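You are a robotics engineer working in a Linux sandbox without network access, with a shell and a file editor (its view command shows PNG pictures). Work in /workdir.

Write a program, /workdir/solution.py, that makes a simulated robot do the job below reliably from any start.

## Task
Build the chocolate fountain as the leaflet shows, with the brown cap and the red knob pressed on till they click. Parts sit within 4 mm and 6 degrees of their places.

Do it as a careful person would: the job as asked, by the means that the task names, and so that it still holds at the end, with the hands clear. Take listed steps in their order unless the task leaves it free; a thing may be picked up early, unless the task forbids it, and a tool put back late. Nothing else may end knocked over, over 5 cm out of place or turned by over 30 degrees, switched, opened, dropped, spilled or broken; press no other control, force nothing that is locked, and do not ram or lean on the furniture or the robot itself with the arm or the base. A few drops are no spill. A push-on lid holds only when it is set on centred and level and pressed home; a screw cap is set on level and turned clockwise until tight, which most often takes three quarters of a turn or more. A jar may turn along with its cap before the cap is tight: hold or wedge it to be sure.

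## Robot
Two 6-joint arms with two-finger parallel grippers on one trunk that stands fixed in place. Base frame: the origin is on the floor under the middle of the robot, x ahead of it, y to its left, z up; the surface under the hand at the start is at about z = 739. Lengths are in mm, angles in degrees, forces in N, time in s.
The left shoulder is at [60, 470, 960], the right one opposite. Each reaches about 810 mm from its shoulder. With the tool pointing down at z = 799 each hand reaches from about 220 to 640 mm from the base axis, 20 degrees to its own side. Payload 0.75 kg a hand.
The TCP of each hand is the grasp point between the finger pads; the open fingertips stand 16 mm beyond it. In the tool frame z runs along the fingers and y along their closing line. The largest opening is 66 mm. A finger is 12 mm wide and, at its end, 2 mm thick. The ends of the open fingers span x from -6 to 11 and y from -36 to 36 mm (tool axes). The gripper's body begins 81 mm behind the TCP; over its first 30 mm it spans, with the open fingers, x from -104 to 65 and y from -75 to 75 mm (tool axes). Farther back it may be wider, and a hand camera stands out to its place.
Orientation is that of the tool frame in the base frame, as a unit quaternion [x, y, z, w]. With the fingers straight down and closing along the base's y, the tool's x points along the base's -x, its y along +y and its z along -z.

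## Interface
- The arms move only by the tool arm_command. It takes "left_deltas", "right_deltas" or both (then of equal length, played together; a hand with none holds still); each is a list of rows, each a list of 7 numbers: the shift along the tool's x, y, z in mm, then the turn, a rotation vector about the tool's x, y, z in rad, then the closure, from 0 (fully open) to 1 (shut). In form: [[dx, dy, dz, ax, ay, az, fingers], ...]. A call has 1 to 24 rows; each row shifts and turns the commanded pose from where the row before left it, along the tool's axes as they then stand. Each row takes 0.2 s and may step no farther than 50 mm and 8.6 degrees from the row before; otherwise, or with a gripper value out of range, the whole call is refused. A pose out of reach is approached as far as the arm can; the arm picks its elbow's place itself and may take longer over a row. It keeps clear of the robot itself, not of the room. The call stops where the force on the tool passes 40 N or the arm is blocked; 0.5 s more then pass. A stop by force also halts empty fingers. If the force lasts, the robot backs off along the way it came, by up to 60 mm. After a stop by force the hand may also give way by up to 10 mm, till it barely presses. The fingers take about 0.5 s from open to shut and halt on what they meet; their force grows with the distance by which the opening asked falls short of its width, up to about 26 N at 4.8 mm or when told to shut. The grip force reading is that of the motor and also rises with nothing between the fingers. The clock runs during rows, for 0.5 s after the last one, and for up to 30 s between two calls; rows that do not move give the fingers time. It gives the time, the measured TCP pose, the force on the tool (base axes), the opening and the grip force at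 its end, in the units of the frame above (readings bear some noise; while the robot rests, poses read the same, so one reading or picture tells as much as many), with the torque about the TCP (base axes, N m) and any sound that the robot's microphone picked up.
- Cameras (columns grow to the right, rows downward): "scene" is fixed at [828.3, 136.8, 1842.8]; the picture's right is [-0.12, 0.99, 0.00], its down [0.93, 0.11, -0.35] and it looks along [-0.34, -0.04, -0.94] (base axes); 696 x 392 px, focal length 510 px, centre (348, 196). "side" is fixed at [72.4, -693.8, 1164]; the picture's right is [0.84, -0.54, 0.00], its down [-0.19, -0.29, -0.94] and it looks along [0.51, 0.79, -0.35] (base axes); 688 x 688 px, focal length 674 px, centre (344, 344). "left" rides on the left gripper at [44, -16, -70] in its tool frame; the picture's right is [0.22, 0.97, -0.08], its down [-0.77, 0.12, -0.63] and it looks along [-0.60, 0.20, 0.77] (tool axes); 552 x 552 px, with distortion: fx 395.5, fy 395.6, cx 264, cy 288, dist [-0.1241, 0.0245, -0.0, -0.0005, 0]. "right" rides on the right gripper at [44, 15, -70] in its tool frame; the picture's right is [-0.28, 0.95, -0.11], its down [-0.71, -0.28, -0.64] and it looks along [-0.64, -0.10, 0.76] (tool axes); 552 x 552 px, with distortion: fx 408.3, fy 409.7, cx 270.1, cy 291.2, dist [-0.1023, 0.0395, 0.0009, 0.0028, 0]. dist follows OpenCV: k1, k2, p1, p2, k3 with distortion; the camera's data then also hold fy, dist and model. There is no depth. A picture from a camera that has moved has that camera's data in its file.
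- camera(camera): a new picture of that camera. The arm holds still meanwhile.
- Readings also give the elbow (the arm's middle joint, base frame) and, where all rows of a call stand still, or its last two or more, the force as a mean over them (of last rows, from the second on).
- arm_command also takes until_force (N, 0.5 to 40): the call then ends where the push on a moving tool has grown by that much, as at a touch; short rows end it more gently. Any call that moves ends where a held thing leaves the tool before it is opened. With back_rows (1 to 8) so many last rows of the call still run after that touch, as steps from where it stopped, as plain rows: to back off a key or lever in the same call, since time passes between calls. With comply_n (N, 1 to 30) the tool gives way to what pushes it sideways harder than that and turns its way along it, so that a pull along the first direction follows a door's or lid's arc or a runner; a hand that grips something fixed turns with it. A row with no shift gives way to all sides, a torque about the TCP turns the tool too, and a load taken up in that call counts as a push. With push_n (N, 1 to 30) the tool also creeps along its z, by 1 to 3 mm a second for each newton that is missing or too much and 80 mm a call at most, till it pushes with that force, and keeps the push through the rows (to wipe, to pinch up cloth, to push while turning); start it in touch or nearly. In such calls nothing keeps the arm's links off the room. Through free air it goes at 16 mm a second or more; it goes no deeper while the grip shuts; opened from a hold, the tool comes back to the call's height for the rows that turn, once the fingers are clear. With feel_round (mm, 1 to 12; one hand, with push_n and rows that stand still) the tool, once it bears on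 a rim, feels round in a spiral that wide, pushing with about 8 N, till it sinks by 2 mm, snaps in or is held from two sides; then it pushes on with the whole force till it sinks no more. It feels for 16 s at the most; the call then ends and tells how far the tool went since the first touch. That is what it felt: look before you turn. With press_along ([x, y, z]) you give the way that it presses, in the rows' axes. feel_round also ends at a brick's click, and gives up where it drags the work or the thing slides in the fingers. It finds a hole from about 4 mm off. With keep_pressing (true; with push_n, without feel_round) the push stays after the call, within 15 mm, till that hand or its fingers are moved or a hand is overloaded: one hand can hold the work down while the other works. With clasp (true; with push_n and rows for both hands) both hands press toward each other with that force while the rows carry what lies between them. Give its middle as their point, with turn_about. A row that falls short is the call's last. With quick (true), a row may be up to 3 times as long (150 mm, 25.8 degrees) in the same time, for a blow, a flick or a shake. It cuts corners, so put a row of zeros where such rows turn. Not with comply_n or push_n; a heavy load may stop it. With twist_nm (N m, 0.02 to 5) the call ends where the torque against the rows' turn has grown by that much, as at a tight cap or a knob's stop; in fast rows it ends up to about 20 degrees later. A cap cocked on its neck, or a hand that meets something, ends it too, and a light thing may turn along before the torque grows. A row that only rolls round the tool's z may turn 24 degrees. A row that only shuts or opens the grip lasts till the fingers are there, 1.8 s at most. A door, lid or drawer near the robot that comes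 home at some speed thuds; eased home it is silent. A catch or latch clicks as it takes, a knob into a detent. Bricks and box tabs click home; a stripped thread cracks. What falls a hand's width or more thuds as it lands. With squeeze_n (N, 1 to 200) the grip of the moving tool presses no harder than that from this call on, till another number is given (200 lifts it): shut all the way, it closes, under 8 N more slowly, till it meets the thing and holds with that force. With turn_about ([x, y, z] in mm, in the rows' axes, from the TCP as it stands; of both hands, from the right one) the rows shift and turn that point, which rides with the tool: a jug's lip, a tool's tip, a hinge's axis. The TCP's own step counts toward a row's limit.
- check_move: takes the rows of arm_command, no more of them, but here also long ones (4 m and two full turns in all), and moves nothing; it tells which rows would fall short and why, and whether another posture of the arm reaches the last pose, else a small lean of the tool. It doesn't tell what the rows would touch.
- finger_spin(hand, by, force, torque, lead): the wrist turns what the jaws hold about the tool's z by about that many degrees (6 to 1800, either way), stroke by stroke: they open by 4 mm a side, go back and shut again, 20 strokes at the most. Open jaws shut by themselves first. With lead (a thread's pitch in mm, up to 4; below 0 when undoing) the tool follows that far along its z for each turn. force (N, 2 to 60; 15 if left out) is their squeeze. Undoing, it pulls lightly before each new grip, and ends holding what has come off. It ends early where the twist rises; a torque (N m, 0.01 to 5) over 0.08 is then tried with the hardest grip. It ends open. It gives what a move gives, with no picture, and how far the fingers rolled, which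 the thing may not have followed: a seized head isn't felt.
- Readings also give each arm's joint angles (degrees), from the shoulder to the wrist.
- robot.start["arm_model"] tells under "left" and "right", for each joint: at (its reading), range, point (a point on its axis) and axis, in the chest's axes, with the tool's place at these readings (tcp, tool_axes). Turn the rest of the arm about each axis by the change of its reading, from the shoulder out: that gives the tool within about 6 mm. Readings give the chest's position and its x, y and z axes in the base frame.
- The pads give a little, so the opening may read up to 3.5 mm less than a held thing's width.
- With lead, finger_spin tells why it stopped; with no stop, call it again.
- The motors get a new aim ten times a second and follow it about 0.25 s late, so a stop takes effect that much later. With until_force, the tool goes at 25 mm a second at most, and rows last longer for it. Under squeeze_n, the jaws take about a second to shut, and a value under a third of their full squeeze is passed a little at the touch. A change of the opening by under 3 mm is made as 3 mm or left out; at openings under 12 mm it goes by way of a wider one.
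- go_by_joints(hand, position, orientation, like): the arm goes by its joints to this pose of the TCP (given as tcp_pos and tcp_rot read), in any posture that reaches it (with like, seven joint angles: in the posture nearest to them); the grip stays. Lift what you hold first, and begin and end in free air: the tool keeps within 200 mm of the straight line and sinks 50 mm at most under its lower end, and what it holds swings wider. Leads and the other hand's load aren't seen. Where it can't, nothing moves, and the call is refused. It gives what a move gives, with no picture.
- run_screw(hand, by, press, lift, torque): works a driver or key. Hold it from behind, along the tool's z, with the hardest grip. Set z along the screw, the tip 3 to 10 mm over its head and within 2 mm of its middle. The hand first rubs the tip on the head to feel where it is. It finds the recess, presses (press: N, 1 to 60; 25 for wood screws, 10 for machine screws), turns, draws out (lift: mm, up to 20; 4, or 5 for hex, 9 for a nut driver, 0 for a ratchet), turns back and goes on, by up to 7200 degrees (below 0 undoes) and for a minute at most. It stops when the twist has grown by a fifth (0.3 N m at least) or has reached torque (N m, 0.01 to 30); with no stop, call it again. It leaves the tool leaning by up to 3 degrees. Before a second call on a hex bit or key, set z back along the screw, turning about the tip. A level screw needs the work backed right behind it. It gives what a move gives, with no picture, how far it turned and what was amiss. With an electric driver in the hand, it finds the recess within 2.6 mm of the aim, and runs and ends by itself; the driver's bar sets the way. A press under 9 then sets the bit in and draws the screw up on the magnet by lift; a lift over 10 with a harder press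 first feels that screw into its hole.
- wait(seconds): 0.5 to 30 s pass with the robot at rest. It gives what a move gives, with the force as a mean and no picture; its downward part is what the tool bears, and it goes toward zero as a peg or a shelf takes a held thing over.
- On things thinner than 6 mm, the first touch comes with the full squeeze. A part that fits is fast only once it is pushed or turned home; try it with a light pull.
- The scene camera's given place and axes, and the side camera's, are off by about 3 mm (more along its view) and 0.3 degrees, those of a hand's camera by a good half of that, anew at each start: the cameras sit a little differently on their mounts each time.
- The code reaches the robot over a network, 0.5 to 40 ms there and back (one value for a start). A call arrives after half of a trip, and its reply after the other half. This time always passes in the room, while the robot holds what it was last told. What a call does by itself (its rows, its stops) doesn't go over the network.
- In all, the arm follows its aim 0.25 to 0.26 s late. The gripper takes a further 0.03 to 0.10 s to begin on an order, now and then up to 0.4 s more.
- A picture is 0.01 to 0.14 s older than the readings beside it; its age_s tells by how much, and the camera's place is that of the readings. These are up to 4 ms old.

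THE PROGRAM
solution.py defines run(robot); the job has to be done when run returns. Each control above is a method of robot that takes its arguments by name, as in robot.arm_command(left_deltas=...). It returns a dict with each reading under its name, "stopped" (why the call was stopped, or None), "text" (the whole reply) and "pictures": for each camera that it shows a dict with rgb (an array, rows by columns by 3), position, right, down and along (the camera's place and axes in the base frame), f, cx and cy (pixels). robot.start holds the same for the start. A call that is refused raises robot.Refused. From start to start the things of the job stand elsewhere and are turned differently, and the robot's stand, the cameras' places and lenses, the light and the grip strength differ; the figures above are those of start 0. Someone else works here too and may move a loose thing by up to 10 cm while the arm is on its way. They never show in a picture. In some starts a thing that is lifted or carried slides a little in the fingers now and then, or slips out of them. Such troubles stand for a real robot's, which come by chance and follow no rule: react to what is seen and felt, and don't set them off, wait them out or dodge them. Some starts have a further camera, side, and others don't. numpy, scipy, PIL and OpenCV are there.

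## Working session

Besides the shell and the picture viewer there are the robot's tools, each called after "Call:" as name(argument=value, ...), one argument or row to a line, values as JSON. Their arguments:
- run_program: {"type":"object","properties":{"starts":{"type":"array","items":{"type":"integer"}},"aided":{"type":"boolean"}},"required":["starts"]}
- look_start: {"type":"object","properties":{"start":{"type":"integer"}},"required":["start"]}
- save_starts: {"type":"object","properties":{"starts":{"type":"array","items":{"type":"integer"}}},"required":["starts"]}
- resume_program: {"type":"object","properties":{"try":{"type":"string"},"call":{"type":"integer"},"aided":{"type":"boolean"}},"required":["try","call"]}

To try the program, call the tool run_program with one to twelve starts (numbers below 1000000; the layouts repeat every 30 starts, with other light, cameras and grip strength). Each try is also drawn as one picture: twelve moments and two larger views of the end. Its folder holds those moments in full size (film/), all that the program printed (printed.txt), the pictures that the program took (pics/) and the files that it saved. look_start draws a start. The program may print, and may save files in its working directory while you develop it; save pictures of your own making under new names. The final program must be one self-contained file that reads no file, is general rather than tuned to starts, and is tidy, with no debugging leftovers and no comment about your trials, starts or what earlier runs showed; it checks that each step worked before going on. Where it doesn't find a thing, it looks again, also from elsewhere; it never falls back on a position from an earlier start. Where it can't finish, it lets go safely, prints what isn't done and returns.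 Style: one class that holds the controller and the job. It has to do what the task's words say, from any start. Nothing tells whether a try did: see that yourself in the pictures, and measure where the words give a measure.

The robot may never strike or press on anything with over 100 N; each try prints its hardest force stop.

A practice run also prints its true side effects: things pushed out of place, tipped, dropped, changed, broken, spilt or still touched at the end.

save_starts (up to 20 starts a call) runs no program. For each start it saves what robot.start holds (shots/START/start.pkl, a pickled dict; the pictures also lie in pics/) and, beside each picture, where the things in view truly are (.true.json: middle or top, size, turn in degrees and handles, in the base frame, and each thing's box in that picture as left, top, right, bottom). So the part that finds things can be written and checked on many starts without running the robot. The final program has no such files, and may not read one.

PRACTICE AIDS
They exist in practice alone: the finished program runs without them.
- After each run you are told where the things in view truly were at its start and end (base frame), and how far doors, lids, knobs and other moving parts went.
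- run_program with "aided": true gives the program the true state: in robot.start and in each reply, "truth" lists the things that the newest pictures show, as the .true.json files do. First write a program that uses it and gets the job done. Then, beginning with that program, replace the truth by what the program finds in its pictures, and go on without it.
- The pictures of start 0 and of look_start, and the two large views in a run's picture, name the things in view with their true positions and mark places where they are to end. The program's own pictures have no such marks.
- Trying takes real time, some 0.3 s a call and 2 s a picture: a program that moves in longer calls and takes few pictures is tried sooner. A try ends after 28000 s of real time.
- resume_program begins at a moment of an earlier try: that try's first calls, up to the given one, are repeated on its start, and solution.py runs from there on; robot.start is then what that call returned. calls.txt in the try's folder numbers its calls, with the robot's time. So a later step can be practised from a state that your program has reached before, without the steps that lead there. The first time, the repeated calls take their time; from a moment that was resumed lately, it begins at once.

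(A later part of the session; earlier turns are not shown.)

```bash
cd /workdir; cat src/f_job.py src/e_move.py
```

```text
    # ------------------------------------------------------------ handling parts

    def look(self, hand, *things):
        """Takes a picture and measures the things in it, after what bears them and the base as landmarks."""
        view, order = self.picture(hand), [self.thing("base")]
        for thing in [thing.carrier for thing in things if thing.carrier not in (None, *HANDS)] + list(things):
            order += [thing] * (thing not in order)
        view.matches = dict(zip(order, self.study(view, order)))
        return view

    def check_hold(self, hand):
        """Raises Stuck if the fingers have lost the part."""
        part = self.held(hand)
        if part and self.gap(hand) < 0.25 * part.step.width:
            self.lose(part, "it is not between the fingers")

    def lose(self, thing, why):
        """Takes a thing off the map till it is found again."""
        self.attach(thing, None, shift(z=-2000) @ self.pose(thing), (0, 0, 0, 0))
        thing.lost = True
        raise Stuck(why)

    def confirm(self, hand, part):
        """Measures the part in a new picture, and raises Stuck if it isn't there."""
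        match = self.look(hand, part).matches[part]
        if match and not match.good:
            self.lose(part, "it is not where it was")
        part.score = match.score if match else 0.0

    def track(self, part, *others, left_at=()):
        """Looks at a held part. If it fits less well than before, finds out how it has slid in the fingers."""
        hand, pose = part.carrier, self.pose(part)
        view = self.look(hand, part, *others)
        match = view.matches[part]
        if match is None or match.good and match.score > max(0.5, part.score - 0.12):
            return
        spread, before = (2, 4, 6, 10 * (part.kind == "auger")), self.snapshot()
        pad = self.tool(hand) @ shift(3.5, 0, part.step.pad)
        slides = shift(z=-np.arange(-8, part.height - part.step.grip + 14, 8))
        swings = pad @ turn(Y, range(-32, 33, 16)) @ inv(pad)
        guesses = [(hand, swing @ slide @ pose, spread) for swing, slide in product(swings, slides)]
        part.score = self.likeliest(part, guesses + [(*place, (2, 0.5, 0.5, 0)) for place in left_at], [view])
        if part.score < max(0.5, match.score + 0.1 * match.good):
            self.restore(before)
            part.score = match.score
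        if part.carrier != hand:
            raise Stuck("it has stayed behind")
        if part.score < 0.36:
            raise Stuck("it has shifted in the fingers")

    def take(self, part, stance):
        """Grips the part in the stance, and lifts it."""
        hand = stance.hand
        self.park(OTHER[hand])
        grip = inv(self.pose(part)) @ stance.tool
        self.travel(hand, self.solve(hand, stance.tool @ shift(z=-STANDOFF)), stance.gap)
        self.stance = stance
        for back, tolerance in ((22, 3.0), (6, 2.0)):
            self.loosen(part, (1, 0, 0, 0))
            self.confirm(hand, part)
            self.reach(hand, self.pose(part) @ grip @ shift(z=-back), tolerance, 2)
        self.reach(hand, self.pose(part) @ grip, 1.0)
        place = part.carrier, self.pose(part)
        self.close_on(hand, part)
        self.confirm(hand, part)
        if stance.rise:
            self.reach(hand, shift(z=stance.rise) @ self.tool(hand), 8, 2)
            self.check_hold(hand)
            self.slacken(part, 1, 3)
            self.track(part, left_at=[place])

    def slacken(self, part, slide, swing):
        """Allows for a held part's sliding and swinging between the pads."""
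        to_part = adjoint(inv(part.local) @ shift(3.5, 0, 10))
        spread = np.r_[slide, slide / 4, slide, np.array([0.4, 1, 0.4]) * swing * DEG]
        if part.step.wall:
            spread[3] = swing * DEG
        if part.kind != "auger":
            to_part[5] = 0
        self.cov[part.slot, part.slot] += to_part @ np.diag(spread ** 2) @ to_part.T

    @staticmethod
    def grip_on(part):
        """The tool's pose in a held part's frame, that frame turned about its axis to face the tool's way."""
        grip = inv(part.local)
        return turn(Z, np.arctan2(grip[X, Y], grip[Y, Y]) / DEG) @ grip

    def aim(self, part, site, heading):
        """What the held part lacks sideways and in tilt, where its lead is, and its foot's height."""
        entry, seat, height = self.entry(site), self.seat(site), self.pose(part)[Z, 3]
        foot = entry + (seat - entry) * np.clip((entry[Z] - height) / max(entry[Z] - seat[Z], 60), 0, 1)
        goal = shift(*foot[:2], height) @ turn(Z, heading) @ self.grip_on(part)
        lead = moved(part.local, np.array([[0, 0, site.lead * self.scale]]))[0]
        return *self.error(part.carrier, goal, lead), height

    def sink(self, part, site, heading, height, stride, search=(), push=4.0):
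        """Lowers the held part's foot to the height, steering it along the host's axis. False if it is blocked.

        Once the command is `push` beyond where it bears on something, it jiggles by the radii in search.
        """
        hand, slack, search = part.carrier, 0.0, list(search)
        for _ in range(40):
            step, rotation, point, foot = self.aim(part, site, heading)
            if foot < height + 1:
                return True
            wide = 0 < foot - self.entry(site)[Z] < 2 * norm(step[:2]) - 4
            step *= np.clip(norm(step[:2]) / 3, 0.4, 0.9)
            step[Z] = -np.clip(foot - height, 2.4, stride) * (slack < push and not wide)
            if slack > push and not search:
                return False
            expected = self.nudge(hand, step, 0.5 * rotation, point, stride / 2.5)
            if slack > push:
                self.jiggle(hand, point, search.pop(0))
            self.check_hold(hand)
            slack = max(0.0, slack - expected[Z] - 1.2 * (foot - self.pose(part)[Z, 3]))
        return False

    def likeliest(self, thing, guesses, views):
        """Settles on the guess (carrier, pose, spread) that the views bear out best, and gives its score."""
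        before = self.snapshot()

        def try_out(guess):
            self.restore(before)
            self.attach(thing, *guess)
            matches = [match for view in views for match in self.study(view, [thing]) if match]
            return sum(match.score * match.share for match in matches) / (0.05 + sum(match.share for match in matches))

        return try_out(max(guesses, key=try_out))

    def close_on(self, hand, part):
        pose = self.pose(part)
        self.set_gap(hand, 0)
        swing = 1.5 + 0.06 * part.radius * bool(part.step.wall)
        self.attach(part, hand, pose, (swing, 0.7, 1.5, 10 * (part.kind == "auger")))
        self.check_hold(hand)

    def seated(self, part, cameras):
        """Sees where a part that was let go has come to rest. True if it sits in its place."""
        base, seat = self.thing("base"), self.seat(part.step)
        pose, spin = self.pose(part), 20 * (part.kind == "auger")
        home, way = upright(pose, *seat), pose[Z, 3] - seat[Z]
        guesses = [(base, home, (1.2, 1.5, 1.5, spin)), (base, pose, (1.5, 2, 5, spin)),
                   (base, shift(z=way / 2) @ home, (1.2, 1 + way / 3, 4, spin)),
                   (base, shift(*self.entry(part.step) - seat) @ home, (2, 3, 5, spin))]
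        if self.likeliest(part, guesses, [self.look(camera, self.thing(part.step.host)) for camera in cameras]) < 0.42:
            self.lose(part, "it hasn't stayed on")
        miss = to_twist(inv(home) @ self.pose(part))
        return abs(miss[Z]) < 2.7 and norm(miss[3:5]) < 4.5 * DEG

    def press(self, hand, goal, point, force, limit=FULL_PUSH):
        """Pushes the tool's point straight down till it bears with that force at the goal, or something clicks.

        On the way there it pushes no harder than the limit; under a limit that isn't the full push, it also jiggles.
        """
        lead, clicks, height = self.lead(hand), self.clicks, np.inf
        for _ in range(30):
            step, rotation, here = self.error(hand, goal, point)
            load = np.array(self.reading[hand + "_force"])
            if self.clicks > clicks or self.reading["stopped"] or norm(load) > FULL_PUSH + 1:
                break
            if load[Z] > (force if step[Z] > -1.5 else limit):
                break
            jacobian = self.jacobian(hand, here)
            give = jacobian @ (jacobian[Z] / DEG / STIFFNESS) if load[Z] > 7 else np.eye(6)[Z]
            self.nudge(hand, step * (0.7, 0.7, 0) - 3 * give[:3], 0.5 * rotation - 3 * give[3:], here, 2)
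            if limit < FULL_PUSH and load[Z] > 10 and here[Z] > height - 0.7:
                self.jiggle(hand, here, 1.2)
            height = here[Z]
        self.relax(hand, lead)

    def tamp(self, hand, part):
        """Presses a part that has stuck on its way home with the fingertips on its top, nearer to its high side."""
        tool, pose, seat = self.tool(hand), self.pose(part), self.seat(part.step)
        profile = part.pieces[0].profile * self.scale
        radii, heights = profile[profile[:, 1] == profile[:, 1].max()].T
        level = turn(Z, np.arctan2(-tool[X, Y], tool[Y, Y]) / DEG)
        tilt = np.arctan2(-tool[Z, X], -tool[Z, Z]) / DEG
        tip = np.array([np.interp(tilt, (-4, 4), (-4.5, 10)), 0, 16])
        top = moved(pose, np.array([[0, 0, heights[0]]]))[0]
        aside = -np.clip(0.6 * pose[:3, Z] @ level[:3, X] / DEG, -0.35 * radii.mean(), 0.35 * radii.mean())
        start, goal = (shift(*np.transpose([top, seat + (0, 0, heights[0])])) @ level @ shift(aside)
                       @ turn(Y, 180 - tilt) @ shift(*-tip))
        self.reach(hand, shift(z=12) @ start, 2, point=tip)
        self.set_gap(hand, 0 if radii.min() == 0 else 2 * min(radii.mean() - 1.25, radii.min() + 1.2))
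        self.reach(hand, shift(z=5 + radii.mean() * norm(pose[:2, Z])) @ start, 1, point=tip)
        self.press(hand, goal, tip, *(FULL_PUSH, FULL_PUSH) if part.step.click else (10, 20))

    def observe(self, part, stance):
        """Measures a held part against its host. False if it is no longer held as the stance has it."""
        base, host = self.thing("base"), self.thing(part.step.host)
        for camera in stance.cameras[:-1]:
            match = self.look(camera, part, host).matches[base]
            if match and match.share > 0.25 and match.score < 0.3:
                self.lose(base, "the base is not where it was")
        self.track(part, host)
        change = to_twist(inv(stance.grip) @ self.grip_on(part))
        return norm(change[:3]) < 8 and norm(change[3:]) < 8 * DEG

    def look_on(self, part, stance, camera):
        """Brings the free hand's camera to bear on where the part meets its host, square to a camera's view."""
        hand, entry = part.carrier, self.entry(part.step)
        rim = turn(Z, np.arange(0, 360, 30))[:, :3, X] * min(part.radius + 2, 26)
        targets = np.vstack([rim + entry + (0, 0, z) for z in (-8, 0, 8)])
        for q in self.viewpoints(OTHER[hand], targets, entry - self.eye(camera), stance.postures)[:4]:
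            with suppress(NoWay):
                self.travel(OTHER[hand], q, FULL_GAP)
                stance.cameras = [OTHER[hand], hand]
                return

    def bring(self, part):
        """Carries a held part over its host, and gives the stance to set it in."""
        hand, host = part.carrier, self.thing(part.step.host)
        stance, = self.put_stances(hand, part, self.grip_on(part)[None])
        if np.isinf(stance.cost):
            raise Stuck("it can't be set in as it is held")
        stance.postures = self.solve(hand, np.array([shift(z=stance.rise - stance.drop) @ stance.tool, stance.tool,
                                                     stance.tool @ shift(z=-STANDOFF)]))
        stance.cameras = [hand]
        self.park(OTHER[hand])
        self.travel(hand, stance.postures[0])
        self.stance = stance
        self.slacken(part, 1, 2)
        self.track(part, host)
        self.look_on(part, stance, hand)
        return stance

    def approach(self, part, stance):
        """Lowers a hovering part till it nearly meets its host. False if it has slid in the fingers."""
        for above in (13, 6):
            if not self.observe(part, stance):
                return False
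            if above == 6 and part.height > 100:
                self.look_on(part, stance, stance.cameras[0])
                self.observe(part, stance)
            self.sink(part, part.step, stance.heading, self.entry(part.step)[Z] + above, above / 2.5, push=8)
        return self.observe(part, stance)

    def thread(self, part, stance):
        """Works a part onto its host, and takes it as far down as the fingers can follow. False if it misses."""
        hand, site = part.carrier, part.step
        done = self.sink(part, site, stance.heading, self.entry(site)[Z] - site.depth, 2.5, (1.5, 2.5, 3.5))
        self.slacken(part, 0.5, 2)
        if site.host != "base":
            self.loosen(self.thing(site.host), (0.2, 0, 0.5, 0))
        self.observe(part, stance)
        if not done or norm(self.aim(part, site, stance.heading)[0][:2]) > 4:
            return False
        self.sink(part, site, stance.heading, self.seat(site)[Z] + stance.drop, 6, (1.5, 2.0))
        if site.click:
            goal = shift(z=self.seat(site)[Z] - self.pose(part)[Z, 3] - 4) @ self.tool(hand)
            self.press(hand, goal, part.local[:3, 3], 0)
        return True

    def lift_off(self, part):
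        """Lifts a held part clear of its host, if it is down on it."""
        way = self.entry(part.step) + (0, 0, part.step.hover + part.step.lead) - self.pose(part)[:3, 3]
        if norm(way[:2]) < 25 and way[Z] > 5:
            self.reach(part.carrier, shift(z=way[Z]) @ self.tool(part.carrier), 4)

    def insert(self, part):
        """Brings a held part onto its host, lifting it again where that fails. Gives the stance."""
        hand = part.carrier
        for _ in range(4):
            stance = self.bring(part)
            if self.approach(part, stance):
                lead = self.lead(hand)
                done = self.thread(part, stance)
                self.relax(hand, lead)
                if done:
                    return stance
            self.lift_off(part)
        raise Stuck("it is blocked")

    def put(self, part):
        """Sets a held part in its place, and sees to it that it is home."""
        hand, site, clicks = part.carrier, part.step, self.clicks
        host = self.thing(site.host)
        if part.kind == "cap":
            guide = self.thing("guide")
            self.attach(host, guide, shift(*self.pose(guide)[:2, 3], self.seat(host.step)[Z]), (0.5, 1, 0, 0))
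        stance = self.insert(part)
        if part.kind == "auger":
            part.pieces = SHAPES["auger tip"]
        for tamps_left in (2, 1, 0):
            self.attach(part, self.thing("base"), self.pose(part), (0, 0, 0, 0))
            self.back_off(stance)
            if site.host != "base":
                self.loosen(host, (0.3, 0, 0.3, 0))
            if self.seated(part, stance.cameras) and (self.clicks > clicks or not site.click):
                return
            if part.kind == "seal":
                return self.press_seal()
            if part.kind == "basin" or not tamps_left:
                raise Stuck("it doesn't go home")
            self.tamp(hand, part)

    def press_seal(self):
        """The seal clings to the spindle, so a spacer is borrowed to press it down evenly."""
        steps = {part: part.step for part in self.parts if part.kind == DRIFT.kind}
        for part in steps:
            part.step = DRIFT
        spacer = min(steps, key=lambda part: self.plan(part)[0])
        self.persist(self.drift, spacer)
        for part in steps:
            part.step = steps[part]
        self.persist(self.put_by, spacer)

    def drift(self, spacer):
        place = self.fetch(spacer)
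        stance = self.insert(spacer)
        self.lift_off(spacer)
        self.slacken(spacer, 2, 3)
        self.track(spacer)
        if not self.seated(self.thing("seal"), stance.cameras):
            raise Stuck("it hasn't pressed the seal home")
        self.set_down(spacer, place)

    def back_off(self, stance):
        self.set_gap(stance.hand, max(stance.gap, self.gap(stance.hand)))
        self.reach(stance.hand, self.tool(stance.hand) @ shift(z=-STANDOFF), 10, 2)
        self.stance = None

    def set_down(self, part, *wished):
        """Stands a held part on the first spot that its hand gets to: a wished one, or else a free one."""
        hand = part.carrier
        self.park(OTHER[hand])
        for spot in [*wished, *self.free_spots(part)]:
            stance, = self.take_stances(hand, part, self.grip_on(part)[None], spot)
            with suppress(NoWay):
                if np.isfinite(stance.cost):
                    self.travel(hand, self.solve(hand, shift(z=stance.rise) @ stance.tool))
                    break
        else:
            raise Failed("it can't be set down as it is held")
        self.stance = stance
        self.slacken(part, 1, 2)
        self.look(hand, part, self.thing("block"))
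        site = step(part.kind, 0, 0, 0, "base", 0, at=(inv(self.pose(self.thing("base"))) @ spot)[:2, 3] / self.scale)
        self.sink(part, site, stance.heading, spot[Z, 3] + 10, 12, push=8)
        lead = self.lead(hand)
        self.sink(part, site, stance.heading, spot[Z, 3] - 20, 3, push=3)
        self.relax(hand, lead)
        pose = self.pose(part)
        self.attach(part, None, upright(pose, *pose[:2, 3], spot[Z, 3]), (2, 0, 0, 0))
        self.back_off(stance)
        self.confirm(hand, part)

    def locate(self, part):
        """Finds a part again that isn't where it was, looking near that place first."""
        last, views = self.pose(part)[:2, 3], []
        stops = [(hand, x + ahead, y + aside, tilt) for hand, (x, y, tilt), (ahead, aside)
                 in product(HANDS, SURVEY, ((0, 0), (50, -80)))]
        stops.sort(key=lambda stop: norm(last - (stop[1] + 110 + 5 * stop[3], stop[2] * SIDE[stop[0]])))
        for hand, *stop in stops:
            goal = self.overhead(hand, *stop)
            if np.isinf(self.strain(goal)) or self.clearance(hand, goal[None], FULL_GAP, other=())[0] < 30:
                continue
            self.park(OTHER[hand])
            self.travel(hand, goal, FULL_GAP)
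            views.append(self.look(hand))
            if len(views) > 1:
                self.prepare(views)
                found = self.find(part.kind, views)
                if found and found.score > 0.55:
                    part.lost = False
                    self.attach(part, None, self.pose(found), (4, 0, 0, 0))
                    for view in views:
                        self.study(view, [part])
                    return
        raise Failed(f"the {part.kind} is not to be found")

    def recover(self):
        """After a mishap, finds what is lost and frees both hands."""
        if self.stance and not self.held(self.stance.hand):
            self.back_off(self.stance)
        for part in filter(None, map(self.held, HANDS)):
            self.lift_off(part)
        for thing in self.things:
            if thing.lost:
                self.locate(thing)
        for part in filter(None, map(self.held, HANDS)):
            self.set_down(part)

    def persist(self, deed, part, *more):
        """Does something with a part, beginning anew where it goes wrong."""
        for _ in range(6):
            try:
                self.recover()
                return deed(part, *more)
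            except Stuck as trouble:
                print(f"The {part.kind}: {trouble}.")
        raise Failed("it has gone wrong too often")

    def fetch(self, part):
        """Gets a part into a hand that can set it in, if need be by way of other spots. Gives where it stood last."""
        for _ in range(3):
            place, (cost, stance, spot) = self.pose(part), self.plan(part)
            if np.isinf(cost):
                raise Failed("no hand can bring it to its place")
            self.take(part, stance)
            if spot is None:
                return place
            self.set_down(part, spot)
        raise Stuck("it doesn't come within reach")

    def install(self, part):
        self.fetch(part)
        self.put(part)

    def draw_base(self, base, place):
        """Slides the base to the place by its spindle."""
        way = place[:3, 3] - self.pose(base)[:3, 3]
        stance = self.drag_stance(way)
        if norm(way) < 15 or np.isinf(stance.cost):
            return
        self.take(base, stance)
        hand, start = stance.hand, self.pose(base)
        tool, lead = self.tool(hand), self.lead(hand)
        for _ in range(30):
            step, rotation, here = self.error(hand, shift(*way) @ tool, (3.5, 0, 8))
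            ahead = step @ unit(way)
            if ahead < 2 or self.reading["stopped"]:
                break
            self.nudge(hand, 0.6 * (step - unit(way) * ahead) + unit(way) * min(ahead, 5), rotation / 2, here, 2.5)
        self.relax(hand, lead)
        x, y = start[:2, 3] + (self.tool(hand) - tool)[:2, 3]
        self.attach(base, None, upright(start, x, y, self.table), (5, 0, 0, 8))
        self.back_off(stance)
        self.confirm(hand, base)

    def make_room(self):
        """While the spindle is bare, moves what would be out of reach once the tower stands."""
        base = self.thing("base")
        for _ in range(2):
            place = self.arrange()
            if place is None:
                break
            self.reserved = [(base, place)]
            for part in self.in_the_way(place):
                self.persist(self.put_by, part, True)
            self.persist(self.draw_base, base, place)
            self.reserved = []
        for part in self.parts:
            if not part.carrier:
                self.persist(self.put_by, part)

    def put_by(self, part, in_the_way=False):
        """Stands a part on a better spot before its turn, if it is in the way or would be out of reach then."""
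        later = np.inf if in_the_way else self.forecast(part)
        if later > RELAY_COST + 4 and part.kind != "auger":
            cost, stance, spot = self.plan(part, early=True)
            if cost < later - 1:
                self.take(part, stance)
                self.set_down(part, spot)

    def run(self):
        done = 0
        try:
            self.survey()
            for done in range(len(STEPS)):
                if self.parts[done].kind in ("basin", "seal"):
                    self.make_room()
                self.persist(self.install, self.parts[done])
        except (Failed, Stuck, self.robot.Refused) as trouble:
            left = [entry.kind for entry in (self.parts or STEPS)[done:]]
            print(f"Stopped at the {left[0]}: {trouble}. Not done: {', '.join(left)}.")
            self.things = [thing for thing in self.things if not thing.lost or thing.kind == "base"]
            with suppress(Failed, Stuck, self.robot.Refused):
                self.recover()
        for hand in HANDS:
            with suppress(Stuck, self.robot.Refused):
                self.park(hand)


def run(robot):
    FountainJob(robot).run()

    # -------------------------------------------------------------------- moving

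    def follow(self, hand, poses):
        """Commands the poses, as the arm reads them, one a row. False if the arm was stopped."""
        rows, reached, last = [], [], self.command[hand]
        for pose in poses:
            twist = to_twist(inv(last) @ pose)
            count = int(max(norm(twist[:3]) / 49, norm(twist[3:]) / (8.4 * DEG))) + 1
            for target in [last @ from_twist(twist * (i + 1) / count) for i in range(count)]:
                rows.append([*to_twist(inv(last) @ target).tolist(), self.closure[hand]])
                reached.append(last := target)
        for change in np.diff(self.invert(hand, np.array([self.command[hand], *reached])), axis=0):
            self.play[hand] = np.clip(self.play[hand] + change, -PLAY, PLAY)
        for first in range(0, len(rows), 24):
            self.reading = self.robot.arm_command(**{hand + "_deltas": rows[first:first + 24]})
            self.clicks += any(sound in str(self.reading.get("heard")) for sound in ("snap", "click"))
            if self.reading["stopped"] or "out of reach" in self.reading["text"]:
                self.command[hand] = self.read_pose(hand)
                return False
            self.command[hand] = reached[first:first + 24][-1]
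        return True

    def gap(self, hand):
        return self.reading[hand + "_finger_gap"]

    def set_gap(self, hand, gap):
        self.closure[hand] = max(0.0, float(1 - gap / FULL_GAP))
        self.follow(hand, [self.command[hand]] * 2)

    def travel(self, hand, goal, gap=None):
        """Takes the arm to the joint angles by a free way; empty fingers open to the gap meanwhile."""
        load = self.held(hand)
        gap = None if load else gap
        if gap is not None:
            self.closure[hand] = float(1 - gap / FULL_GAP)
        for _ in range(3):
            path, along = self.route(hand, goal, max(self.gap(hand), gap or 0))
            shares = np.linspace(0, 1, int(along[-1] / (32 if load else 48)) + 3)[1:]
            eased = along[-1] * (shares - 0.6 * np.sin(2 * np.pi * shares) / (2 * np.pi))
            q = np.transpose([np.interp(eased, along, angles) for angles in path.T])
            done = self.follow(hand, shift(z=SAG) @ self.chain(hand, q)[-1])
            self.check_hold(hand)
            miss = to_twist(inv(self.read_pose(hand)) @ self.chain(hand, goal)[-1])
            if norm(miss[:3]) < 30 and norm(miss[3:]) < 5 * DEG:
                return
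            if done:
                self.command[hand] = self.read_pose(hand)
        raise NoWay(f"the {hand} hand doesn't get to its goal")

    def park(self, hand):
        goal = self.overhead(hand, *PARKED)
        if np.abs(goal - self.joints(hand)).max() > 4:
            self.travel(hand, goal, FULL_GAP)

    def jacobian(self, hand, point):
        """Shift of a point that rides with the tool, and the tool's rotation, for a degree of each joint."""
        return adjoint(shift(*-point)) @ self.tool_frame(hand)[1][:, JOINTS[hand]] * DEG

    def turn_joints(self, hand, changes):
        """Commands rows of changes of the joint angles, each counted from the present command."""
        return self.follow(hand, self.chain(hand, self.invert(hand, self.command[hand]) + changes)[-1])

    def lead(self, hand):
        """How far the joints' command is ahead of them."""
        return self.invert(hand, self.command[hand]) - self.joints(hand)

    def relax(self, hand, lead):
        """Takes the push off the arm by going back to a lead that it had in free air."""
        play = self.play[hand]
        self.turn_joints(hand, np.linspace(0, lead - play - self.lead(hand), 4)[1:])
        self.play[hand] = 0 * play

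    def nudge(self, hand, step, rotation, point, pace=10.0):
        """Shifts a point of the tool and turns the tool about it, in the base's axes. Gives the shift to expect.

        A big joint that turns round must first cross its play, so small amends are left to the wrist.
        """
        jacobian, wanted, options = self.jacobian(hand, point), np.r_[step, rotation] / LEEWAY, []
        for moving in product((0, 1), (0, 1), (0, 1), (1,), (1,), (1,)):
            free = jacobian * moving / LEEWAY[:, None]
            change = np.linalg.solve(free.T @ free + 0.005 * np.eye(6), free.T @ wanted)
            crossing = moving * (np.sign(change) * PLAY - self.play[hand])
            options.append((norm(free @ change - wanted) ** 2 + 6 * np.abs(crossing).sum(), change, crossing))
        _, change, crossing = min(options, key=lambda option: option[0])
        count = int(max(norm(step) / pace, np.abs(change).max() / 3) + np.abs(crossing).max()) + 1
        self.turn_joints(hand, np.linspace(crossing, crossing + change, count + 1)[1:])
        return jacobian[:3] @ change

    def jiggle(self, hand, point, radius):
        """Leads a point of the tool to and fro in a level star, by the wrist alone."""
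        sideways = self.jacobian(hand, point)[:2] * (0, 0, 0, 1, 1, 0)
        by_wrist = np.linalg.solve(sideways.T @ sideways + 0.3 * np.eye(6), sideways.T)
        star = np.pad(radius * turn(Z, 100 * radius + np.arange(7) * 154)[:, :2, X], ((1, 1), (0, 0)))
        legs = np.linspace(star[:-1], star[1:], int(radius) + 2, axis=1)[:, 1:]
        self.turn_joints(hand, legs.reshape(-1, 2) @ by_wrist.T)

    def error(self, hand, goal, point):
        """Shift and rotation that the tool's point still lacks to the goal pose, and where it is."""
        tool = self.tool(hand)
        here, there = moved(np.array([tool, goal]), np.array([point], float))[:, 0]
        return there - here, to_twist(goal @ inv(tool))[3:], here

    def reach(self, hand, goal, tolerance, tries=6, point=(3.5, 0, 12)):
        """Moves straight to a true pose nearby, working off what sag and friction leave. Goes no lower at a touch."""
        for _ in range(tries):
            if self.reading[hand + "_force"][Z] > TOUCH:
                goal = shift(z=max(0, 2 - self.error(hand, goal, point)[0][Z])) @ goal
            step, rotation, here = self.error(hand, goal, point)
            if norm(step) < tolerance and norm(rotation) < max(1.0, tolerance / 2) * DEG:
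                return
            self.nudge(hand, step, rotation, here)
```

```bash
cd /workdir; cat src/c_find.py src/d_plan.py
```

```text
    # ------------------------------------------------------------ finding things

    def prepare(self, views):
        """Lays each view's edges out on level planes, and notes which cells of the table it shows."""
        cells = np.stack(np.meshgrid(*(np.arange(5, 2 * n, 10) for n in GRID_SHAPE), [20], indexing="ij"), -1)
        cells = cells[:, :, 0] + np.r_[GRID_CORNER, self.table]
        for view in views:
            self.place_view(view)
            view.screens = self.screens(view)
            along = np.c_[-np.sin(view.edge_angles), np.cos(view.edge_angles)]
            rays, beside = self.rays(view, view.edge_pixels), self.rays(view, view.edge_pixels + along)
            fingers = [screen for screen in view.screens if screen.thing is None]
            kept = (unit(rays)[:, Z] < -0.3) & self.unhidden(rays @ view.pose[:3, :3] * 130, fingers)
            view.slopes = rays[kept, :2] / -rays[kept, 2:]
            view.steps = beside[kept, :2] / -beside[kept, 2:] - view.slopes
            view.weights = norm(view.steps, axis=1) * np.minimum(1, view.edge_strength[kept] / (5 * view.grain))
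            seen = moved(inv(view.pose), cells.reshape(-1, 3))
            shown = self.in_frame(view, self.pixels(view, seen))
            shown[shown] = self.unhidden(seen[shown], view.screens)
            view.cover = shown.reshape(cells.shape[:2]).astype(np.float32)

    def propose(self, kind, views, count, blur=1.0):
        """Places on the table that the edges' votes for the thing's circles favour."""
        votes = np.zeros(np.prod(GRID_SHAPE))
        for view, (radius, height) in product(views, np.array(LOOKS[kind].circles) * self.scale):
            drop = view.pose[Z, 3] - self.table - height
            edges, along = view.pose[:2, 3] + view.slopes * drop, unit(view.steps)
            for sign, slide in product((-1, 1), LOOKS[kind].slides):
                centres = edges + along[:, ::-1] * (sign, -sign) * radius + along * slide
                cells = np.rint((centres - GRID_CORNER) / 2).astype(int)
                inside = ((cells >= 0) & (cells < GRID_SHAPE)).all(1)
                np.add.at(votes, np.ravel_multi_index(cells[inside].T, GRID_SHAPE),
                          view.weights[inside] * drop / radius)
        cover = cv2.resize(sum(view.cover for view in views), GRID_SHAPE[::-1])
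        votes = votes.reshape(GRID_SHAPE)
        votes = (cv2.GaussianBlur(votes, (0, 0), blur) - cv2.GaussianBlur(votes, (0, 0), 4 * blur))
        votes *= (cover > 0.3) / (cover + 1.5)
        peaks = np.argwhere((votes == cv2.dilate(votes, np.ones((7, 7)))) & (votes > 0))
        places = peaks[np.argsort(-votes[tuple(peaks.T)])] * 2.0 + GRID_CORNER
        for thing in self.things:
            if thing.carrier is None:
                columns = shift(*places.T[..., None], self.table + np.arange(3, 30, 4))[..., :3, 3]
                places = places[self.distance(thing, moved(inv(self.pose(thing)), columns)).min(1) > 6]
        return places[:count]

    def fit_on_table(self, thing, views, reach=4.0, tolerance=1.2):
        """Slides a thing to where its outline fits all views best, and scores it."""
        slides = np.array(list(product(np.linspace(-reach, reach, 9), repeat=2)))
        pose = self.pose(thing)
        total, weight = np.full(len(slides), 0.1), 0.5
        for view in views:
            relative = inv(view.pose) @ pose
            outline = self.outline(view, thing, relative, view.screens)
            if outline:
                pixels, normals, flow = self.draw(view, outline, relative)
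                flows = np.moveaxis(flow[..., :3] @ (slides @ pose[:2, :3]).T, -1, 0)
                total += outline.share * self.edge_fit(view, pixels + flows, normals, tolerance).mean(1)
                weight += outline.share
        thing.local = shift(*slides[total.argmax()]) @ thing.local
        thing.score = total.max() / weight
        return thing.score

    def colour(self, thing, views):
        """Brightness and redness of a thing against the table round it."""
        profile = thing.pieces[0].profile
        spots = np.array([(26, thing.height)]) if profile is None else (profile[1:] + profile[:-1]) / 2
        circle = turn(Z, np.arange(0, 360, 15))
        ratios = []
        for view in views:
            relative = inv(view.pose) @ self.pose(thing)
            own = moved(circle, np.insert(spots, 1, 0, 1)).reshape(-1, 3)
            own = own[~self.piece_hides(thing.pieces[0], own, inv(relative)[:3, 3] / self.scale)]
            middle = moved(self.pose(thing), thing.middle[None])[0]
            around = circle[:, :3, X] * (thing.bound + 12) + (*middle[:2], self.table)
            colours = []
            for seen in (moved(relative, own * self.scale), moved(inv(view.pose), around)):
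                pixels = self.pixels(view, seen)
                column, row = np.rint(pixels[self.in_frame(view, pixels) & self.unhidden(seen, view.screens)]).T
                if len(row) > 10:
                    colours.append(np.median(view.rgb[row.astype(int), column.astype(int)], axis=0) + 4.0)
            if len(colours) == 2:
                ratios.append(colours[0] / colours[1])
        if not ratios:
            return np.full(2, np.nan)
        red, green, blue = np.median(ratios, axis=0)
        return np.array([(red + green + blue) / 3, 2 * red / (green + blue)])

    def candidates(self, kind, views, count):
        """Upright things of this kind that the views may show, with their scores."""
        looks, found = LOOKS[kind], []
        for place in self.propose(kind, views, count, 2.0 if looks.yaws else 1.0):
            things = [self.new_thing(kind, shift(*place) @ turn(Z, yaw) @ shift(*-np.array(looks.centre)))
                      for yaw in looks.yaws or [0]]
            found.append(max(things, key=lambda thing: self.fit_on_table(thing, views, 6.0, 2.5)))
            self.fit_on_table(found[-1], views, 2.0, 2.5 if looks.yaws else 1.2)
        return found

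    def find_leaflet(self, views):
        """The leaflet with its stand, as a wedge behind the plane that its print lies in; or None."""
        sift, features, points = cv2.SIFT_create(800), [], [np.empty((0, 3))]
        for view in views:
            keys, codes = sift.detectAndCompute(cv2.cvtColor(view.rgb, cv2.COLOR_RGB2GRAY), None)
            if len(keys) > 10:
                features.append((view.pose[:3, 3], unit(self.rays(view, np.array([key.pt for key in keys]))), codes))
        for (eye, rays, codes), (other_eye, other_rays, other_codes) in combinations(features, 2):
            baseline = other_eye - eye
            if 60 < norm(baseline) < 330:
                pairs = [(best.queryIdx, best.trainIdx) for best, second in
                         cv2.BFMatcher().knnMatch(codes, other_codes, k=2) if best.distance < 0.8 * second.distance]
                first, second = np.array(pairs, int).reshape(-1, 2).T
                across = np.cross(rays[first], other_rays[second])
                depth = (np.cross(baseline, other_rays[second]) * across).sum(1) / (across ** 2).sum(1)
                met = (np.abs(unit(across) @ baseline) < 2) & (depth > 100) & (depth < 800)
                points.append((eye - (0, 0, self.table) + depth[:, None] * rays[first])[met])
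        points = np.vstack(points)
        points = points[points[:, Z] > 15]
        if len(points) < 150:
            return None
        triples = points[np.random.default_rng(0).integers(len(points), size=(3, 400))]
        normals = unit(np.cross(triples[1] - triples[0], triples[2] - triples[0]))
        on_plane = (np.abs(points @ normals.T - (triples[0] * normals).sum(1)) < 3) & (np.abs(normals[:, X]) > 0.5)
        points = points[on_plane[:, on_plane.sum(0).argmax()]]
        if len(points) < 100:
            return None
        normal = np.linalg.svd(points - points.mean(0), full_matrices=False)[2][2]
        frame = turn(Z, np.arctan(normal[Y] / normal[X]) / DEG)
        slope = np.tan(np.arcsin(abs(normal[Z])))
        x, y, z = moved(inv(frame), points).T
        dense = np.sort(y[(np.abs(y - y[:, None]) < 15).sum(1) > 8])
        sheet = max(np.split(dense, np.flatnonzero(np.diff(dense) > 90) + 1), key=len)
        if len(sheet) < 60:
            return None
        right, left = np.percentile(sheet, (0.3, 99.7)) + (-22, 28)
        sides, height = (right - left, 0), max(0.68 * (left - right), np.percentile(z, 99) + 30)
        wedge = convex(*product((0, 300), sides, (0,)), *product((slope * height, 220), sides, (height,)))
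        return self.new_thing("leaflet", frame @ shift(np.median(x - slope * z), left), [wedge])

    def find(self, kind, views):
        """The best candidate of this kind on a place that no other thing takes, or None."""
        found = []
        others = [(thing, inv(self.pose(thing))) for thing in self.things]
        for thing in self.candidates(kind, views, 16):
            if thing.score < 0.45:
                continue
            inside = (turn(Z, np.arange(0, 360, 15))[:, None, :3, X] * np.linspace(0, thing.radius - 4, 20)[:, None])
            inside = moved(self.pose(thing), np.vstack([inside.reshape(-1, 3) + (0, 0, z) for z in (3, 8, 20)]))
            if all(self.distance(other, moved(inverse, inside)).min() > 0.5 for other, inverse in others):
                colour, (low, high) = self.colour(thing, views), LOOKS[kind].colour.T
                thing.score -= np.nan_to_num(np.abs(colour - np.clip(colour, low, high)).sum(), nan=0.2)
                found.append(thing)
        return max((thing for thing in found if thing.score > 0.45), key=lambda thing: thing.score, default=None)

    def thing(self, kind):
        return next(thing for thing in self.things if thing.kind == kind)

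    def picture(self, camera):
        return self.make_view(camera, self.robot.camera(camera=camera)["pictures"][camera], self.reading)

    def study_all(self, views):
        for view in views:
            self.study(view, [thing for thing in self.things if thing.kind in LOOKS])
        self.prepare(views)

    def find_base(self, overviews, views):
        """Takes as the base the first candidate that the hands' views bear out."""
        state, cov = self.state, self.cov
        for source in overviews + views:
            self.state, self.cov, self.things = state, cov, []
            self.prepare([source])
            base = max(self.candidates("base", [source], 4), key=lambda thing: thing.score, default=None)
            if base is None or base.score < 0.4:
                continue
            self.state = state.copy()
            for spread in ((15, 0, 0, 3), (8, 0, 0, 2)):
                self.cov, self.things, matches = cov.copy(), [], []
                self.adopt(base, spread)
                self.prepare(views)
                outlines = [self.outline(view, base, inv(view.pose) @ self.pose(base), view.screens) for view in views]
                for i in np.argsort([-outline.share if outline else 0 for outline in outlines]):
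                    matches += filter(None, self.study(views[i], [base]))
            if len(matches) > 2 and np.mean([match.score for match in matches]) > 0.55:
                return
        raise Stuck("the base is not to be seen")

    def map_table(self, overviews, views):
        """Finds every thing of the job, and calibrates the arms on them. Gives the kinds not found."""
        for view in views[::3]:
            self.calibrate_mount(view)
        self.find_base(overviews, views)
        self.prepare(views)
        missing = []
        for kind in list(LOOKS)[1:]:
            for _ in range(max(1, sum(entry.kind == kind for entry in STEPS))):
                thing = self.find(kind, views)
                if thing:
                    self.adopt(thing, (4, 0, 0, 4 * (kind == "block")))
                else:
                    missing.append(kind)
            if kind == "knob":
                self.study_all(views)
                leaflet = self.find_leaflet(views)
                if leaflet:
                    self.adopt(leaflet, (0, 0, 0, 0))
                else:
                    missing.append("leaflet")
        self.study_all(views)
        return missing

    def find_clutter(self, views):
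        """Other people's things near the job's, as posts over the patches where no view shows a bare table."""
        cells = np.stack(np.meshgrid(np.arange(200, 950, 5), np.arange(-850, 850, 5), [self.table + 12]), -1)
        shape, cells = cells.shape[:2], cells.reshape(-1, 3)
        shown, bare = np.zeros((2, len(cells)), bool)
        for view in views:
            plain = np.ones(view.rgb.shape[:2], np.uint8)
            plain[tuple(view.edge_pixels[view.edge_strength > 4.5 * view.grain].astype(int).T[::-1])] = 0
            seen = moved(inv(view.pose), cells)
            pixels = self.pixels(view, seen)
            kept = self.in_frame(view, pixels)
            kept[kept] = self.unhidden(seen[kept], view.screens)
            room = cv2.distanceTransform(plain, cv2.DIST_L2, 3)[tuple(np.rint(pixels[kept]).astype(int).T[::-1])]
            shown[kept] = True
            bare[kept] |= room * seen[kept, Z] / view.focal[0] > 6
        patches = cv2.distanceTransform((shown & ~bare).astype(np.uint8).reshape(shape), cv2.DIST_L2, 5).ravel() * 5
        places, posts = np.array([self.pose(thing)[:3, 3] for thing in self.things if thing.kind in LOOKS]), []
        while patches.max() > 20:
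            middle, radius = cells[patches.argmax()], min(40, patches.max() - 2)
            patches[norm(cells - middle, axis=1) < 1.2 * radius] = 0
            apart = min(self.distance(thing, moved(inv(self.pose(thing)), middle[None]))[0] for thing in self.things)
            if apart > 0.8 * radius and norm(places - middle, axis=1).min() < 230:
                posts.append(lathe((0, 0), (radius, 0), (radius, CLUTTER_HEIGHT), (0, CLUTTER_HEIGHT), at=middle[:2]))
        return posts

    def find_spin(self, thing, views):
        """Turns the auger about its axis till its flight fits the views."""
        merits, spins = np.zeros(24), turn(Z, np.arange(24) * 15)
        for view in views:
            self.place_view(view)
            screens = self.screens(view)
            for i, relative in enumerate(inv(view.pose) @ self.pose(thing) @ spins):
                outline = self.outline(view, thing, relative, screens)
                if outline:
                    merits[i] += self.edge_fit(view, *self.draw(view, outline, relative)[:2], 2.0).sum()
        thing.local = thing.local @ spins[merits.argmax()]

    def survey(self):
        """Looks over the whole table, if need be a second time from other places."""
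        for hand in HANDS:
            self.mounts[hand] = inv(self.read_pose(hand)) @ self.picture(hand).given
        for hand in sorted(HANDS, key=lambda hand: -SIDE[hand] * self.tool(hand)[Y, 3]):
            self.park(hand)
        overviews = [self.picture(camera) for camera in ("scene", "side") if camera in self.robot.start["pictures"]]
< truncated lines 254-368 >
...osture), FULL_GAP)
        least = np.full(len(q), 40.0)
        middles = [(points.min(0) + points.max(0)) / 2 for points, _ in bodies]
        radii = np.array([norm(points - middle, axis=1).max() for (points, _), middle in zip(bodies, middles)])
        middles = np.array([moved(poses, middle[None])[:, 0] for (_, poses), middle in zip(bodies, middles)])
        for i, (points, poses) in enumerate(bodies):
            above = (poses[:, Z, :3] @ points.T).min(1) + poses[:, Z, 3] - self.table
            least = np.minimum(least, np.where(close & (i < 2) & (above > 0), 40, above))
        for piece, pose in solids:
            inverse = inv(pose)
            local = moved(inverse, middles.reshape(-1, 3)).reshape(middles.shape)
            gaps = norm(local - np.clip(local, *piece.extent), axis=-1) - radii[:, None]
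            for i in np.flatnonzero((gaps < least).any(1)):
                (points, poses), near = bodies[i], (gaps[i] < least) & (least > 0)
                if near.any():
                    apart = self.piece_distance(piece, moved(inverse @ poses[near], points)).min(1)
                    least[near] = np.minimum(least[near], apart * (2.5 if close and i < 2 else 1))
        return least

    def overhead(self, hand, x, y, tilt):
        """Joints for the tool high over the table, y counting to the hand's own side."""
        heading = np.arctan2(y * SIDE[hand] - SHOULDER[hand][Y], x - SHOULDER[hand][X]) / DEG / 2
        return self.solve(hand, shift(x, y * SIDE[hand], SURVEY_HEIGHT) @ turn(Z, heading) @ turn(Y, 180 - tilt))

    def route(self, hand, goal, gap):
        """Joint angles, closely spaced, on a free way to the goal, and the distance gone at each."""
        start, ways = self.joints(hand), []
        detours = product(((0.5,), (0,), (1,), (0, 1), (0.25, 0.75), (0, 0.5, 1)), (0, 35, 80, 150, 240), (0, 60, 150))
        for shares, up, back in [((), 0, 0), *detours]:
            stops = [start + share * (goal - start) for share in shares]
            stops = [self.solve(hand, shift(-back * np.cos(q[0] * DEG), -back * np.sin(q[0] * DEG), up)
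                                @ self.true_chain(hand, q)[-1]) for q in stops]
            stops = np.array([start, *np.clip(np.reshape(stops, (-1, 6)), JOINT_LOW, JOINT_HIGH), goal])
            lengths = norm(np.diff(stops, axis=0) * (9, 9, 7, 3.5, 4, 3), axis=1) + 1e-3
            ways.append((np.r_[0, np.cumsum(lengths)], stops))
        best = (-np.inf,)
        for gone, stops in sorted(ways, key=lambda way: way[0][-1]):
            along = np.linspace(0, gone[-1], int(gone[-1] / 14) + 3)
            path = np.transpose([np.interp(along, gone, angles) for angles in stops.T])
            room = self.clearance(hand, path, gap)
            wanted = np.minimum(28, np.minimum(room[0] + 0.15 * along, room[-1] + 0.15 * along[::-1]))
            best = max(best, (((room + 1) / np.maximum(wanted, 1)).min(), path, along), key=lambda way: way[0])
            if best[0] >= 1:
                break
        if best[0] < 0.4:
            raise NoWay(f"no free way for the {hand} hand")
        return best[1:]

    def grips(self, part):
        """Poses of the tool in the part's frame to hold it by, and what each costs."""
        entry = part.step
        radius, lean = entry.wall or (0, 0)
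        ways = product(range(-40, 41, 10), (-1, 1)) if entry.wall else product(np.arange(-60, 96, 7.5), (0,))
        tilts, sides = np.array(list(ways)).T
        grips = (shift(y=sides * radius * self.scale) @ turn(X, -sides * lean) @ turn(Y, 180 - tilts)
                 @ shift(-3.5, 0, -entry.pad))
        lowest = moved(grips, FINGER_SILHOUETTE[1:3])[..., Z].min(1)
        heights = np.maximum(entry.grip * self.scale, entry.floor * self.scale + 1.5 - lowest)
        return shift(z=heights) @ grips, (tilts / 30 if entry.wall else (tilts - 15) / 45) ** 2

    def stances(self, hand, part, grips, pose, rise, drop, gap):
        """For each grip, the cheapest way to have the part at the pose or up to `drop` over it.

        The hand must be able to move it up from there to `rise`, and to back off with open fingers.
        """
        headings = np.arange(-180, 180, 3)
        heights = [z for z in (0, 3, 6, 10, 15, 20, 28, 35, 50) if z <= drop]
        heights = np.r_[heights, np.linspace(heights[-1], rise, int((rise - heights[-1]) / 30) + 2)[1:]]
        tools = shift(z=heights) @ (pose @ turn(Z, headings) @ grips[:, None]).reshape(-1, 1, 4, 4)

        def costs_at(poses, wanted):
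            q = self.solve(hand, poses)
            costs = np.where(wanted, self.strain(q), np.inf)
            costs[np.isinf(costs[:, -1])] = np.inf
            able = np.isfinite(costs)
            room = self.clearance(hand, q[able], gap, part, close=True, other=())
            costs[able] += np.where(room < 3, np.inf, 3 * np.clip(1 - (room - 3) / 15, 0, 1) ** 2)
            return costs

        tried = np.isfinite(self.strain(self.solve(hand, tools[:, -1])))
        tried &= np.cumsum(tried) % (1 + tried.sum() // 250) == 0
        column = np.maximum.accumulate(costs_at(tools, tried[:, None])[:, ::-1], axis=1)[:, ::-1]
        column += np.where(heights <= drop, heights / 20, np.inf)
        level, rows = column.argmin(1), np.arange(len(column))
        tools, costs = tools[rows, level], column[rows, level]
        costs += 0.3 * costs_at(tools[:, None] @ shift(z=[-20, -STANDOFF]), np.isfinite(costs)[:, None]).max(1)
        best = costs.reshape(len(grips), -1).argmin(1) + np.arange(len(grips)) * len(headings)
        return [Record(hand=hand, grip=grip, cost=costs[i], tool=tools[i], drop=heights[level[i]],
                       heading=headings[i % len(headings)], rise=rise, gap=gap) for grip, i in zip(grips, best)]

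    def take_stances(self, hand, part, grips, pose):
        site, rise = part.step, 75 if part.kind == "auger" else 35
        if norm(pose[:2, 3] - self.seat(site)[:2]) < 10:
            rise = self.entry(site)[Z] + site.hover + site.lead * self.scale - pose[Z, 3]
        return self.stances(hand, part, grips, pose, rise, 0, min(FULL_GAP, site.width + 26))

    def put_stances(self, hand, part, grips):
        site, gap = part.step, min(FULL_GAP, part.step.width + 14)
        rise = self.entry(site)[Z] + site.hover + site.lead * self.scale - self.seat(site)[Z]
        return self.stances(hand, part, grips, shift(*self.seat(site)), rise, site.drop, gap)

    def seat(self, site):
        """Where the part's foot is to end."""
        return moved(self.pose(self.thing("base")), np.array([[*site.at, site.seat]]) * self.scale)[0]

    def entry(self, site):
        """Where the part's foot is as it meets its host."""
        mouth = np.array([[*(site.at if site.host == "base" else (0, 0)), site.mouth]])
        return moved(self.pose(self.thing(site.host)), mouth * self.scale)[0] - (0, 0, site.lead * self.scale)

    def free_spots(self, part):
        """Poses to stand the part at with room round it, those in easy reach of both hands first.

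        Only between the places where parts have stood is there sure to be a table.
        """
        if part.kind == "auger":
            return self.pose(self.thing("block")) @ shift(z=[6])
        spots = np.array(list(product(range(250, 651, 20), range(-500, 501, 20), (self.table,))))
        spots = spots[(spots[:, :2] @ self.table_sides[:, :2].T + self.table_sides[:, 2]).max(1) < -0.65 * part.radius]
        disc = turn(Z, np.arange(0, 360, 20))[:, None, :3, X] * np.linspace(0, part.radius + 14, 6)[:, None]
        for thing, pose in [(thing, self.pose(thing)) for thing in self.things if thing is not part] + self.reserved:
            points = moved(inv(pose), spots[:, None] + disc.reshape(-1, 3) + (0, 0, 8))
            spots = spots[self.distance(thing, points).min(1) > 10]
        return shift(*spots[np.argsort(norm((spots[:, :2] - (330, 0)) * (1, 0.7), axis=1))].T)

    @contextmanager
    def supposing(self, moves):
        """For planning, has the things stand at other poses for a while; moves are (thing, pose)."""
        before = [(thing, thing.carrier, thing.local) for thing, _ in moves]
        for thing, pose in moves:
            thing.carrier, thing.local = None, shift(z=-self.table) @ pose
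        try:
            yield
        finally:
            for thing, carrier, local in before:
                thing.carrier, thing.local = carrier, local

    def built_up_to(self, part, wanted=True):
        earlier = self.parts[:self.parts.index(part) * wanted]
        return self.supposing([(other, shift(*self.seat(other.step))) for other in earlier])

    def plan(self, part, early=False):
        """The cheapest way to get the part to its site: its cost, the stance to take it in and perhaps a spot.

        On a spot the part waits to be taken anew. One that is taken early, before its turn, needs one.
        """
        grips, costs = self.grips(part)

        def cheapest(takes, puts):
            return min(((cost + take.cost + put.cost, take) for cost, take, put in zip(np.tile(costs, 2), takes, puts)),
                       key=lambda option: option[0])

        def at(pose):
            return [stance for hand in HANDS for stance in self.take_stances(hand, part, grips, pose)]

        takes = at(self.pose(part))
        with self.built_up_to(part, early):
            puts = [stance for hand in HANDS for stance in self.put_stances(hand, part, grips)]
        best = (np.inf, None, None) if early else (*cheapest(takes, puts), None)
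        least = RELAY_COST + min(take.cost for take in takes) + min(put.cost for put in puts)
        for count, spot in enumerate(self.free_spots(part)[:120:3]):
            if best[0] <= least + 1 + count / 2:
                break
            first, take = cheapest(takes, at(spot))
            with self.built_up_to(part, early):
                second = cheapest(at(spot), puts)[0] if np.isfinite(first) else 0
            best = min(best, (RELAY_COST + first + second, take, spot), key=lambda option: option[0])
        return best

    def forecast(self, part):
        """What the part's step will cost if it is left where it is till its turn."""
        with self.built_up_to(part):
            return self.plan(part)[0]

    def burden(self, parts):
        """The least cost of these parts' steps."""
        total = 0.0
        for part in parts:
            if np.isfinite(total):
                later = self.forecast(part)
                total += later if later < RELAY_COST else min(later, self.plan(part, early=True)[0])
        return total

    def in_the_way(self, place):
        """The things on the table that the base or its basin would touch at this place."""
        base, basin = self.thing("base"), self.thing("basin")
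        bodies = (base, place), (basin, place @ shift(*HUB, basin.step.seat))
        return [thing for thing in self.things if thing is not base and thing.carrier is None and any(
            self.distance(body, moved(inv(pose) @ self.pose(thing), self.skin(thing.pieces[0], 8))).min() < 8
            for body, pose in bodies)]

    def drag_stance(self, way):
        """How to hold the base by its spindle to slide it that way. An arm is strong enough only along its length."""
        base, stances = self.thing("base"), []
        (grips, costs), skews = self.grips(base), np.add.outer((-90, 90), range(-45, 46, 15)).ravel()
        tools = shift(*self.seat(SPINDLE)) @ turn(Z, np.arctan2(way[Y], way[X]) / DEG + skews) @ grips[:, None]
        tools = tools.reshape(-1, 4, 4)
        for hand in HANDS:
            along = unit(self.seat(SPINDLE)[:2] - SHOULDER[hand][:2]) @ unit(way[:2])
            total = np.add.outer(2 * costs, 3 * np.cos(skews * DEG) ** 2).ravel()
            total += 20 * (1 - along ** 2) if abs(along) > 0.87 else np.inf
            for q in self.solve(hand, np.array([tools, tools @ shift(z=-STANDOFF), shift(*way) @ tools])):
                room = self.clearance(hand, q, 56, base, close=True, other=())
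                total += np.where(room > 8, self.strain(q) / 2, np.inf)
            stances.append(Record(hand=hand, tool=tools[total.argmin()], cost=total.min(), gap=56, rise=0))
        return min(stances, key=lambda stance: stance.cost)

    def arrange(self):
        """Orders the two parts of the last step, and gives a place for the base at which all sites are in reach."""
        base, best = self.thing("base"), (np.inf, self.parts, None)
        orders = self.parts, self.parts[:-2] + self.parts[:-3:-1]
        hemmed = [part for part in self.parts[:-2] if not part.carrier and self.burden([part]) > 12] + self.parts[-2:]
        for (way, toll), bearing in [((0, 0), 0), *product(((42, 12), (65, 24)), range(0, 360, 20))]:
            place = shift(*turn(Z, bearing)[:3, X] * way) @ self.pose(base)
            if way and best[0] > toll + 5:
                toll += self.drag_stance(turn(Z, bearing)[:3, X] * way).cost
                self.reserved = [(base, place)]
                toll += sum(2 + thing.radius / 20 if thing in self.parts and len(self.free_spots(thing)) > 2 else np.inf
                            for thing in self.in_the_way(place))
                self.reserved = []
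            for swapped, self.parts in enumerate(orders):
                if best[0] > toll + 3 * swapped + 5:
                    with self.supposing([(base, place)]):
                        option = toll + 3 * swapped + self.burden(hemmed), self.parts, place if way else None
                    best = min(best, option, key=lambda option: option[0])
        _, self.parts, place = best
        return place

    def viewpoints(self, hand, targets, across=None, other=None):
        """Joints from which the hand's camera shows the target points, the best first.

        With across, a direction, it prefers to look square to that.
        """
        middle, mount = targets.mean(0), self.mounts[hand]
        heading, tilt, distance = np.array(list(product(range(-120, 121, 15), range(-10, 51, 10),
                                                        (165, 200, 250, 320, 400)))).T
        sight = unit(mount[:3, Z] - 0.22 * mount[:3, Y])
        tools = (shift(*middle) @ turn(Z, heading) @ turn(Y, 180 - tilt)
                 @ shift(*-(mount[:3, 3] + distance[:, None] * sight).T))
        q = self.solve(hand, tools)
        costs = 0.4 * self.strain(q) + distance / 120 + ((tilt - 15) / 20) ** 2
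        if across is not None:
            costs += 2 * (unit((tools[:, :3, :3] @ sight)[:, :2]) @ unit(across[:2])) ** 2
        able = np.flatnonzero(np.isfinite(costs))
        able = able[self.clearance(hand, q[able], FULL_GAP, other=other) > 28]
        able = able[np.argsort(costs[able])[:30]]
        for i in able:
            view = Record(camera=hand, reading=self.reading, pose=tools[i] @ mount)
            costs[i] -= 5 * self.unhidden(moved(inv(view.pose), targets), self.screens(view)).mean()
        return q[able[np.argsort(costs[able])]]
```

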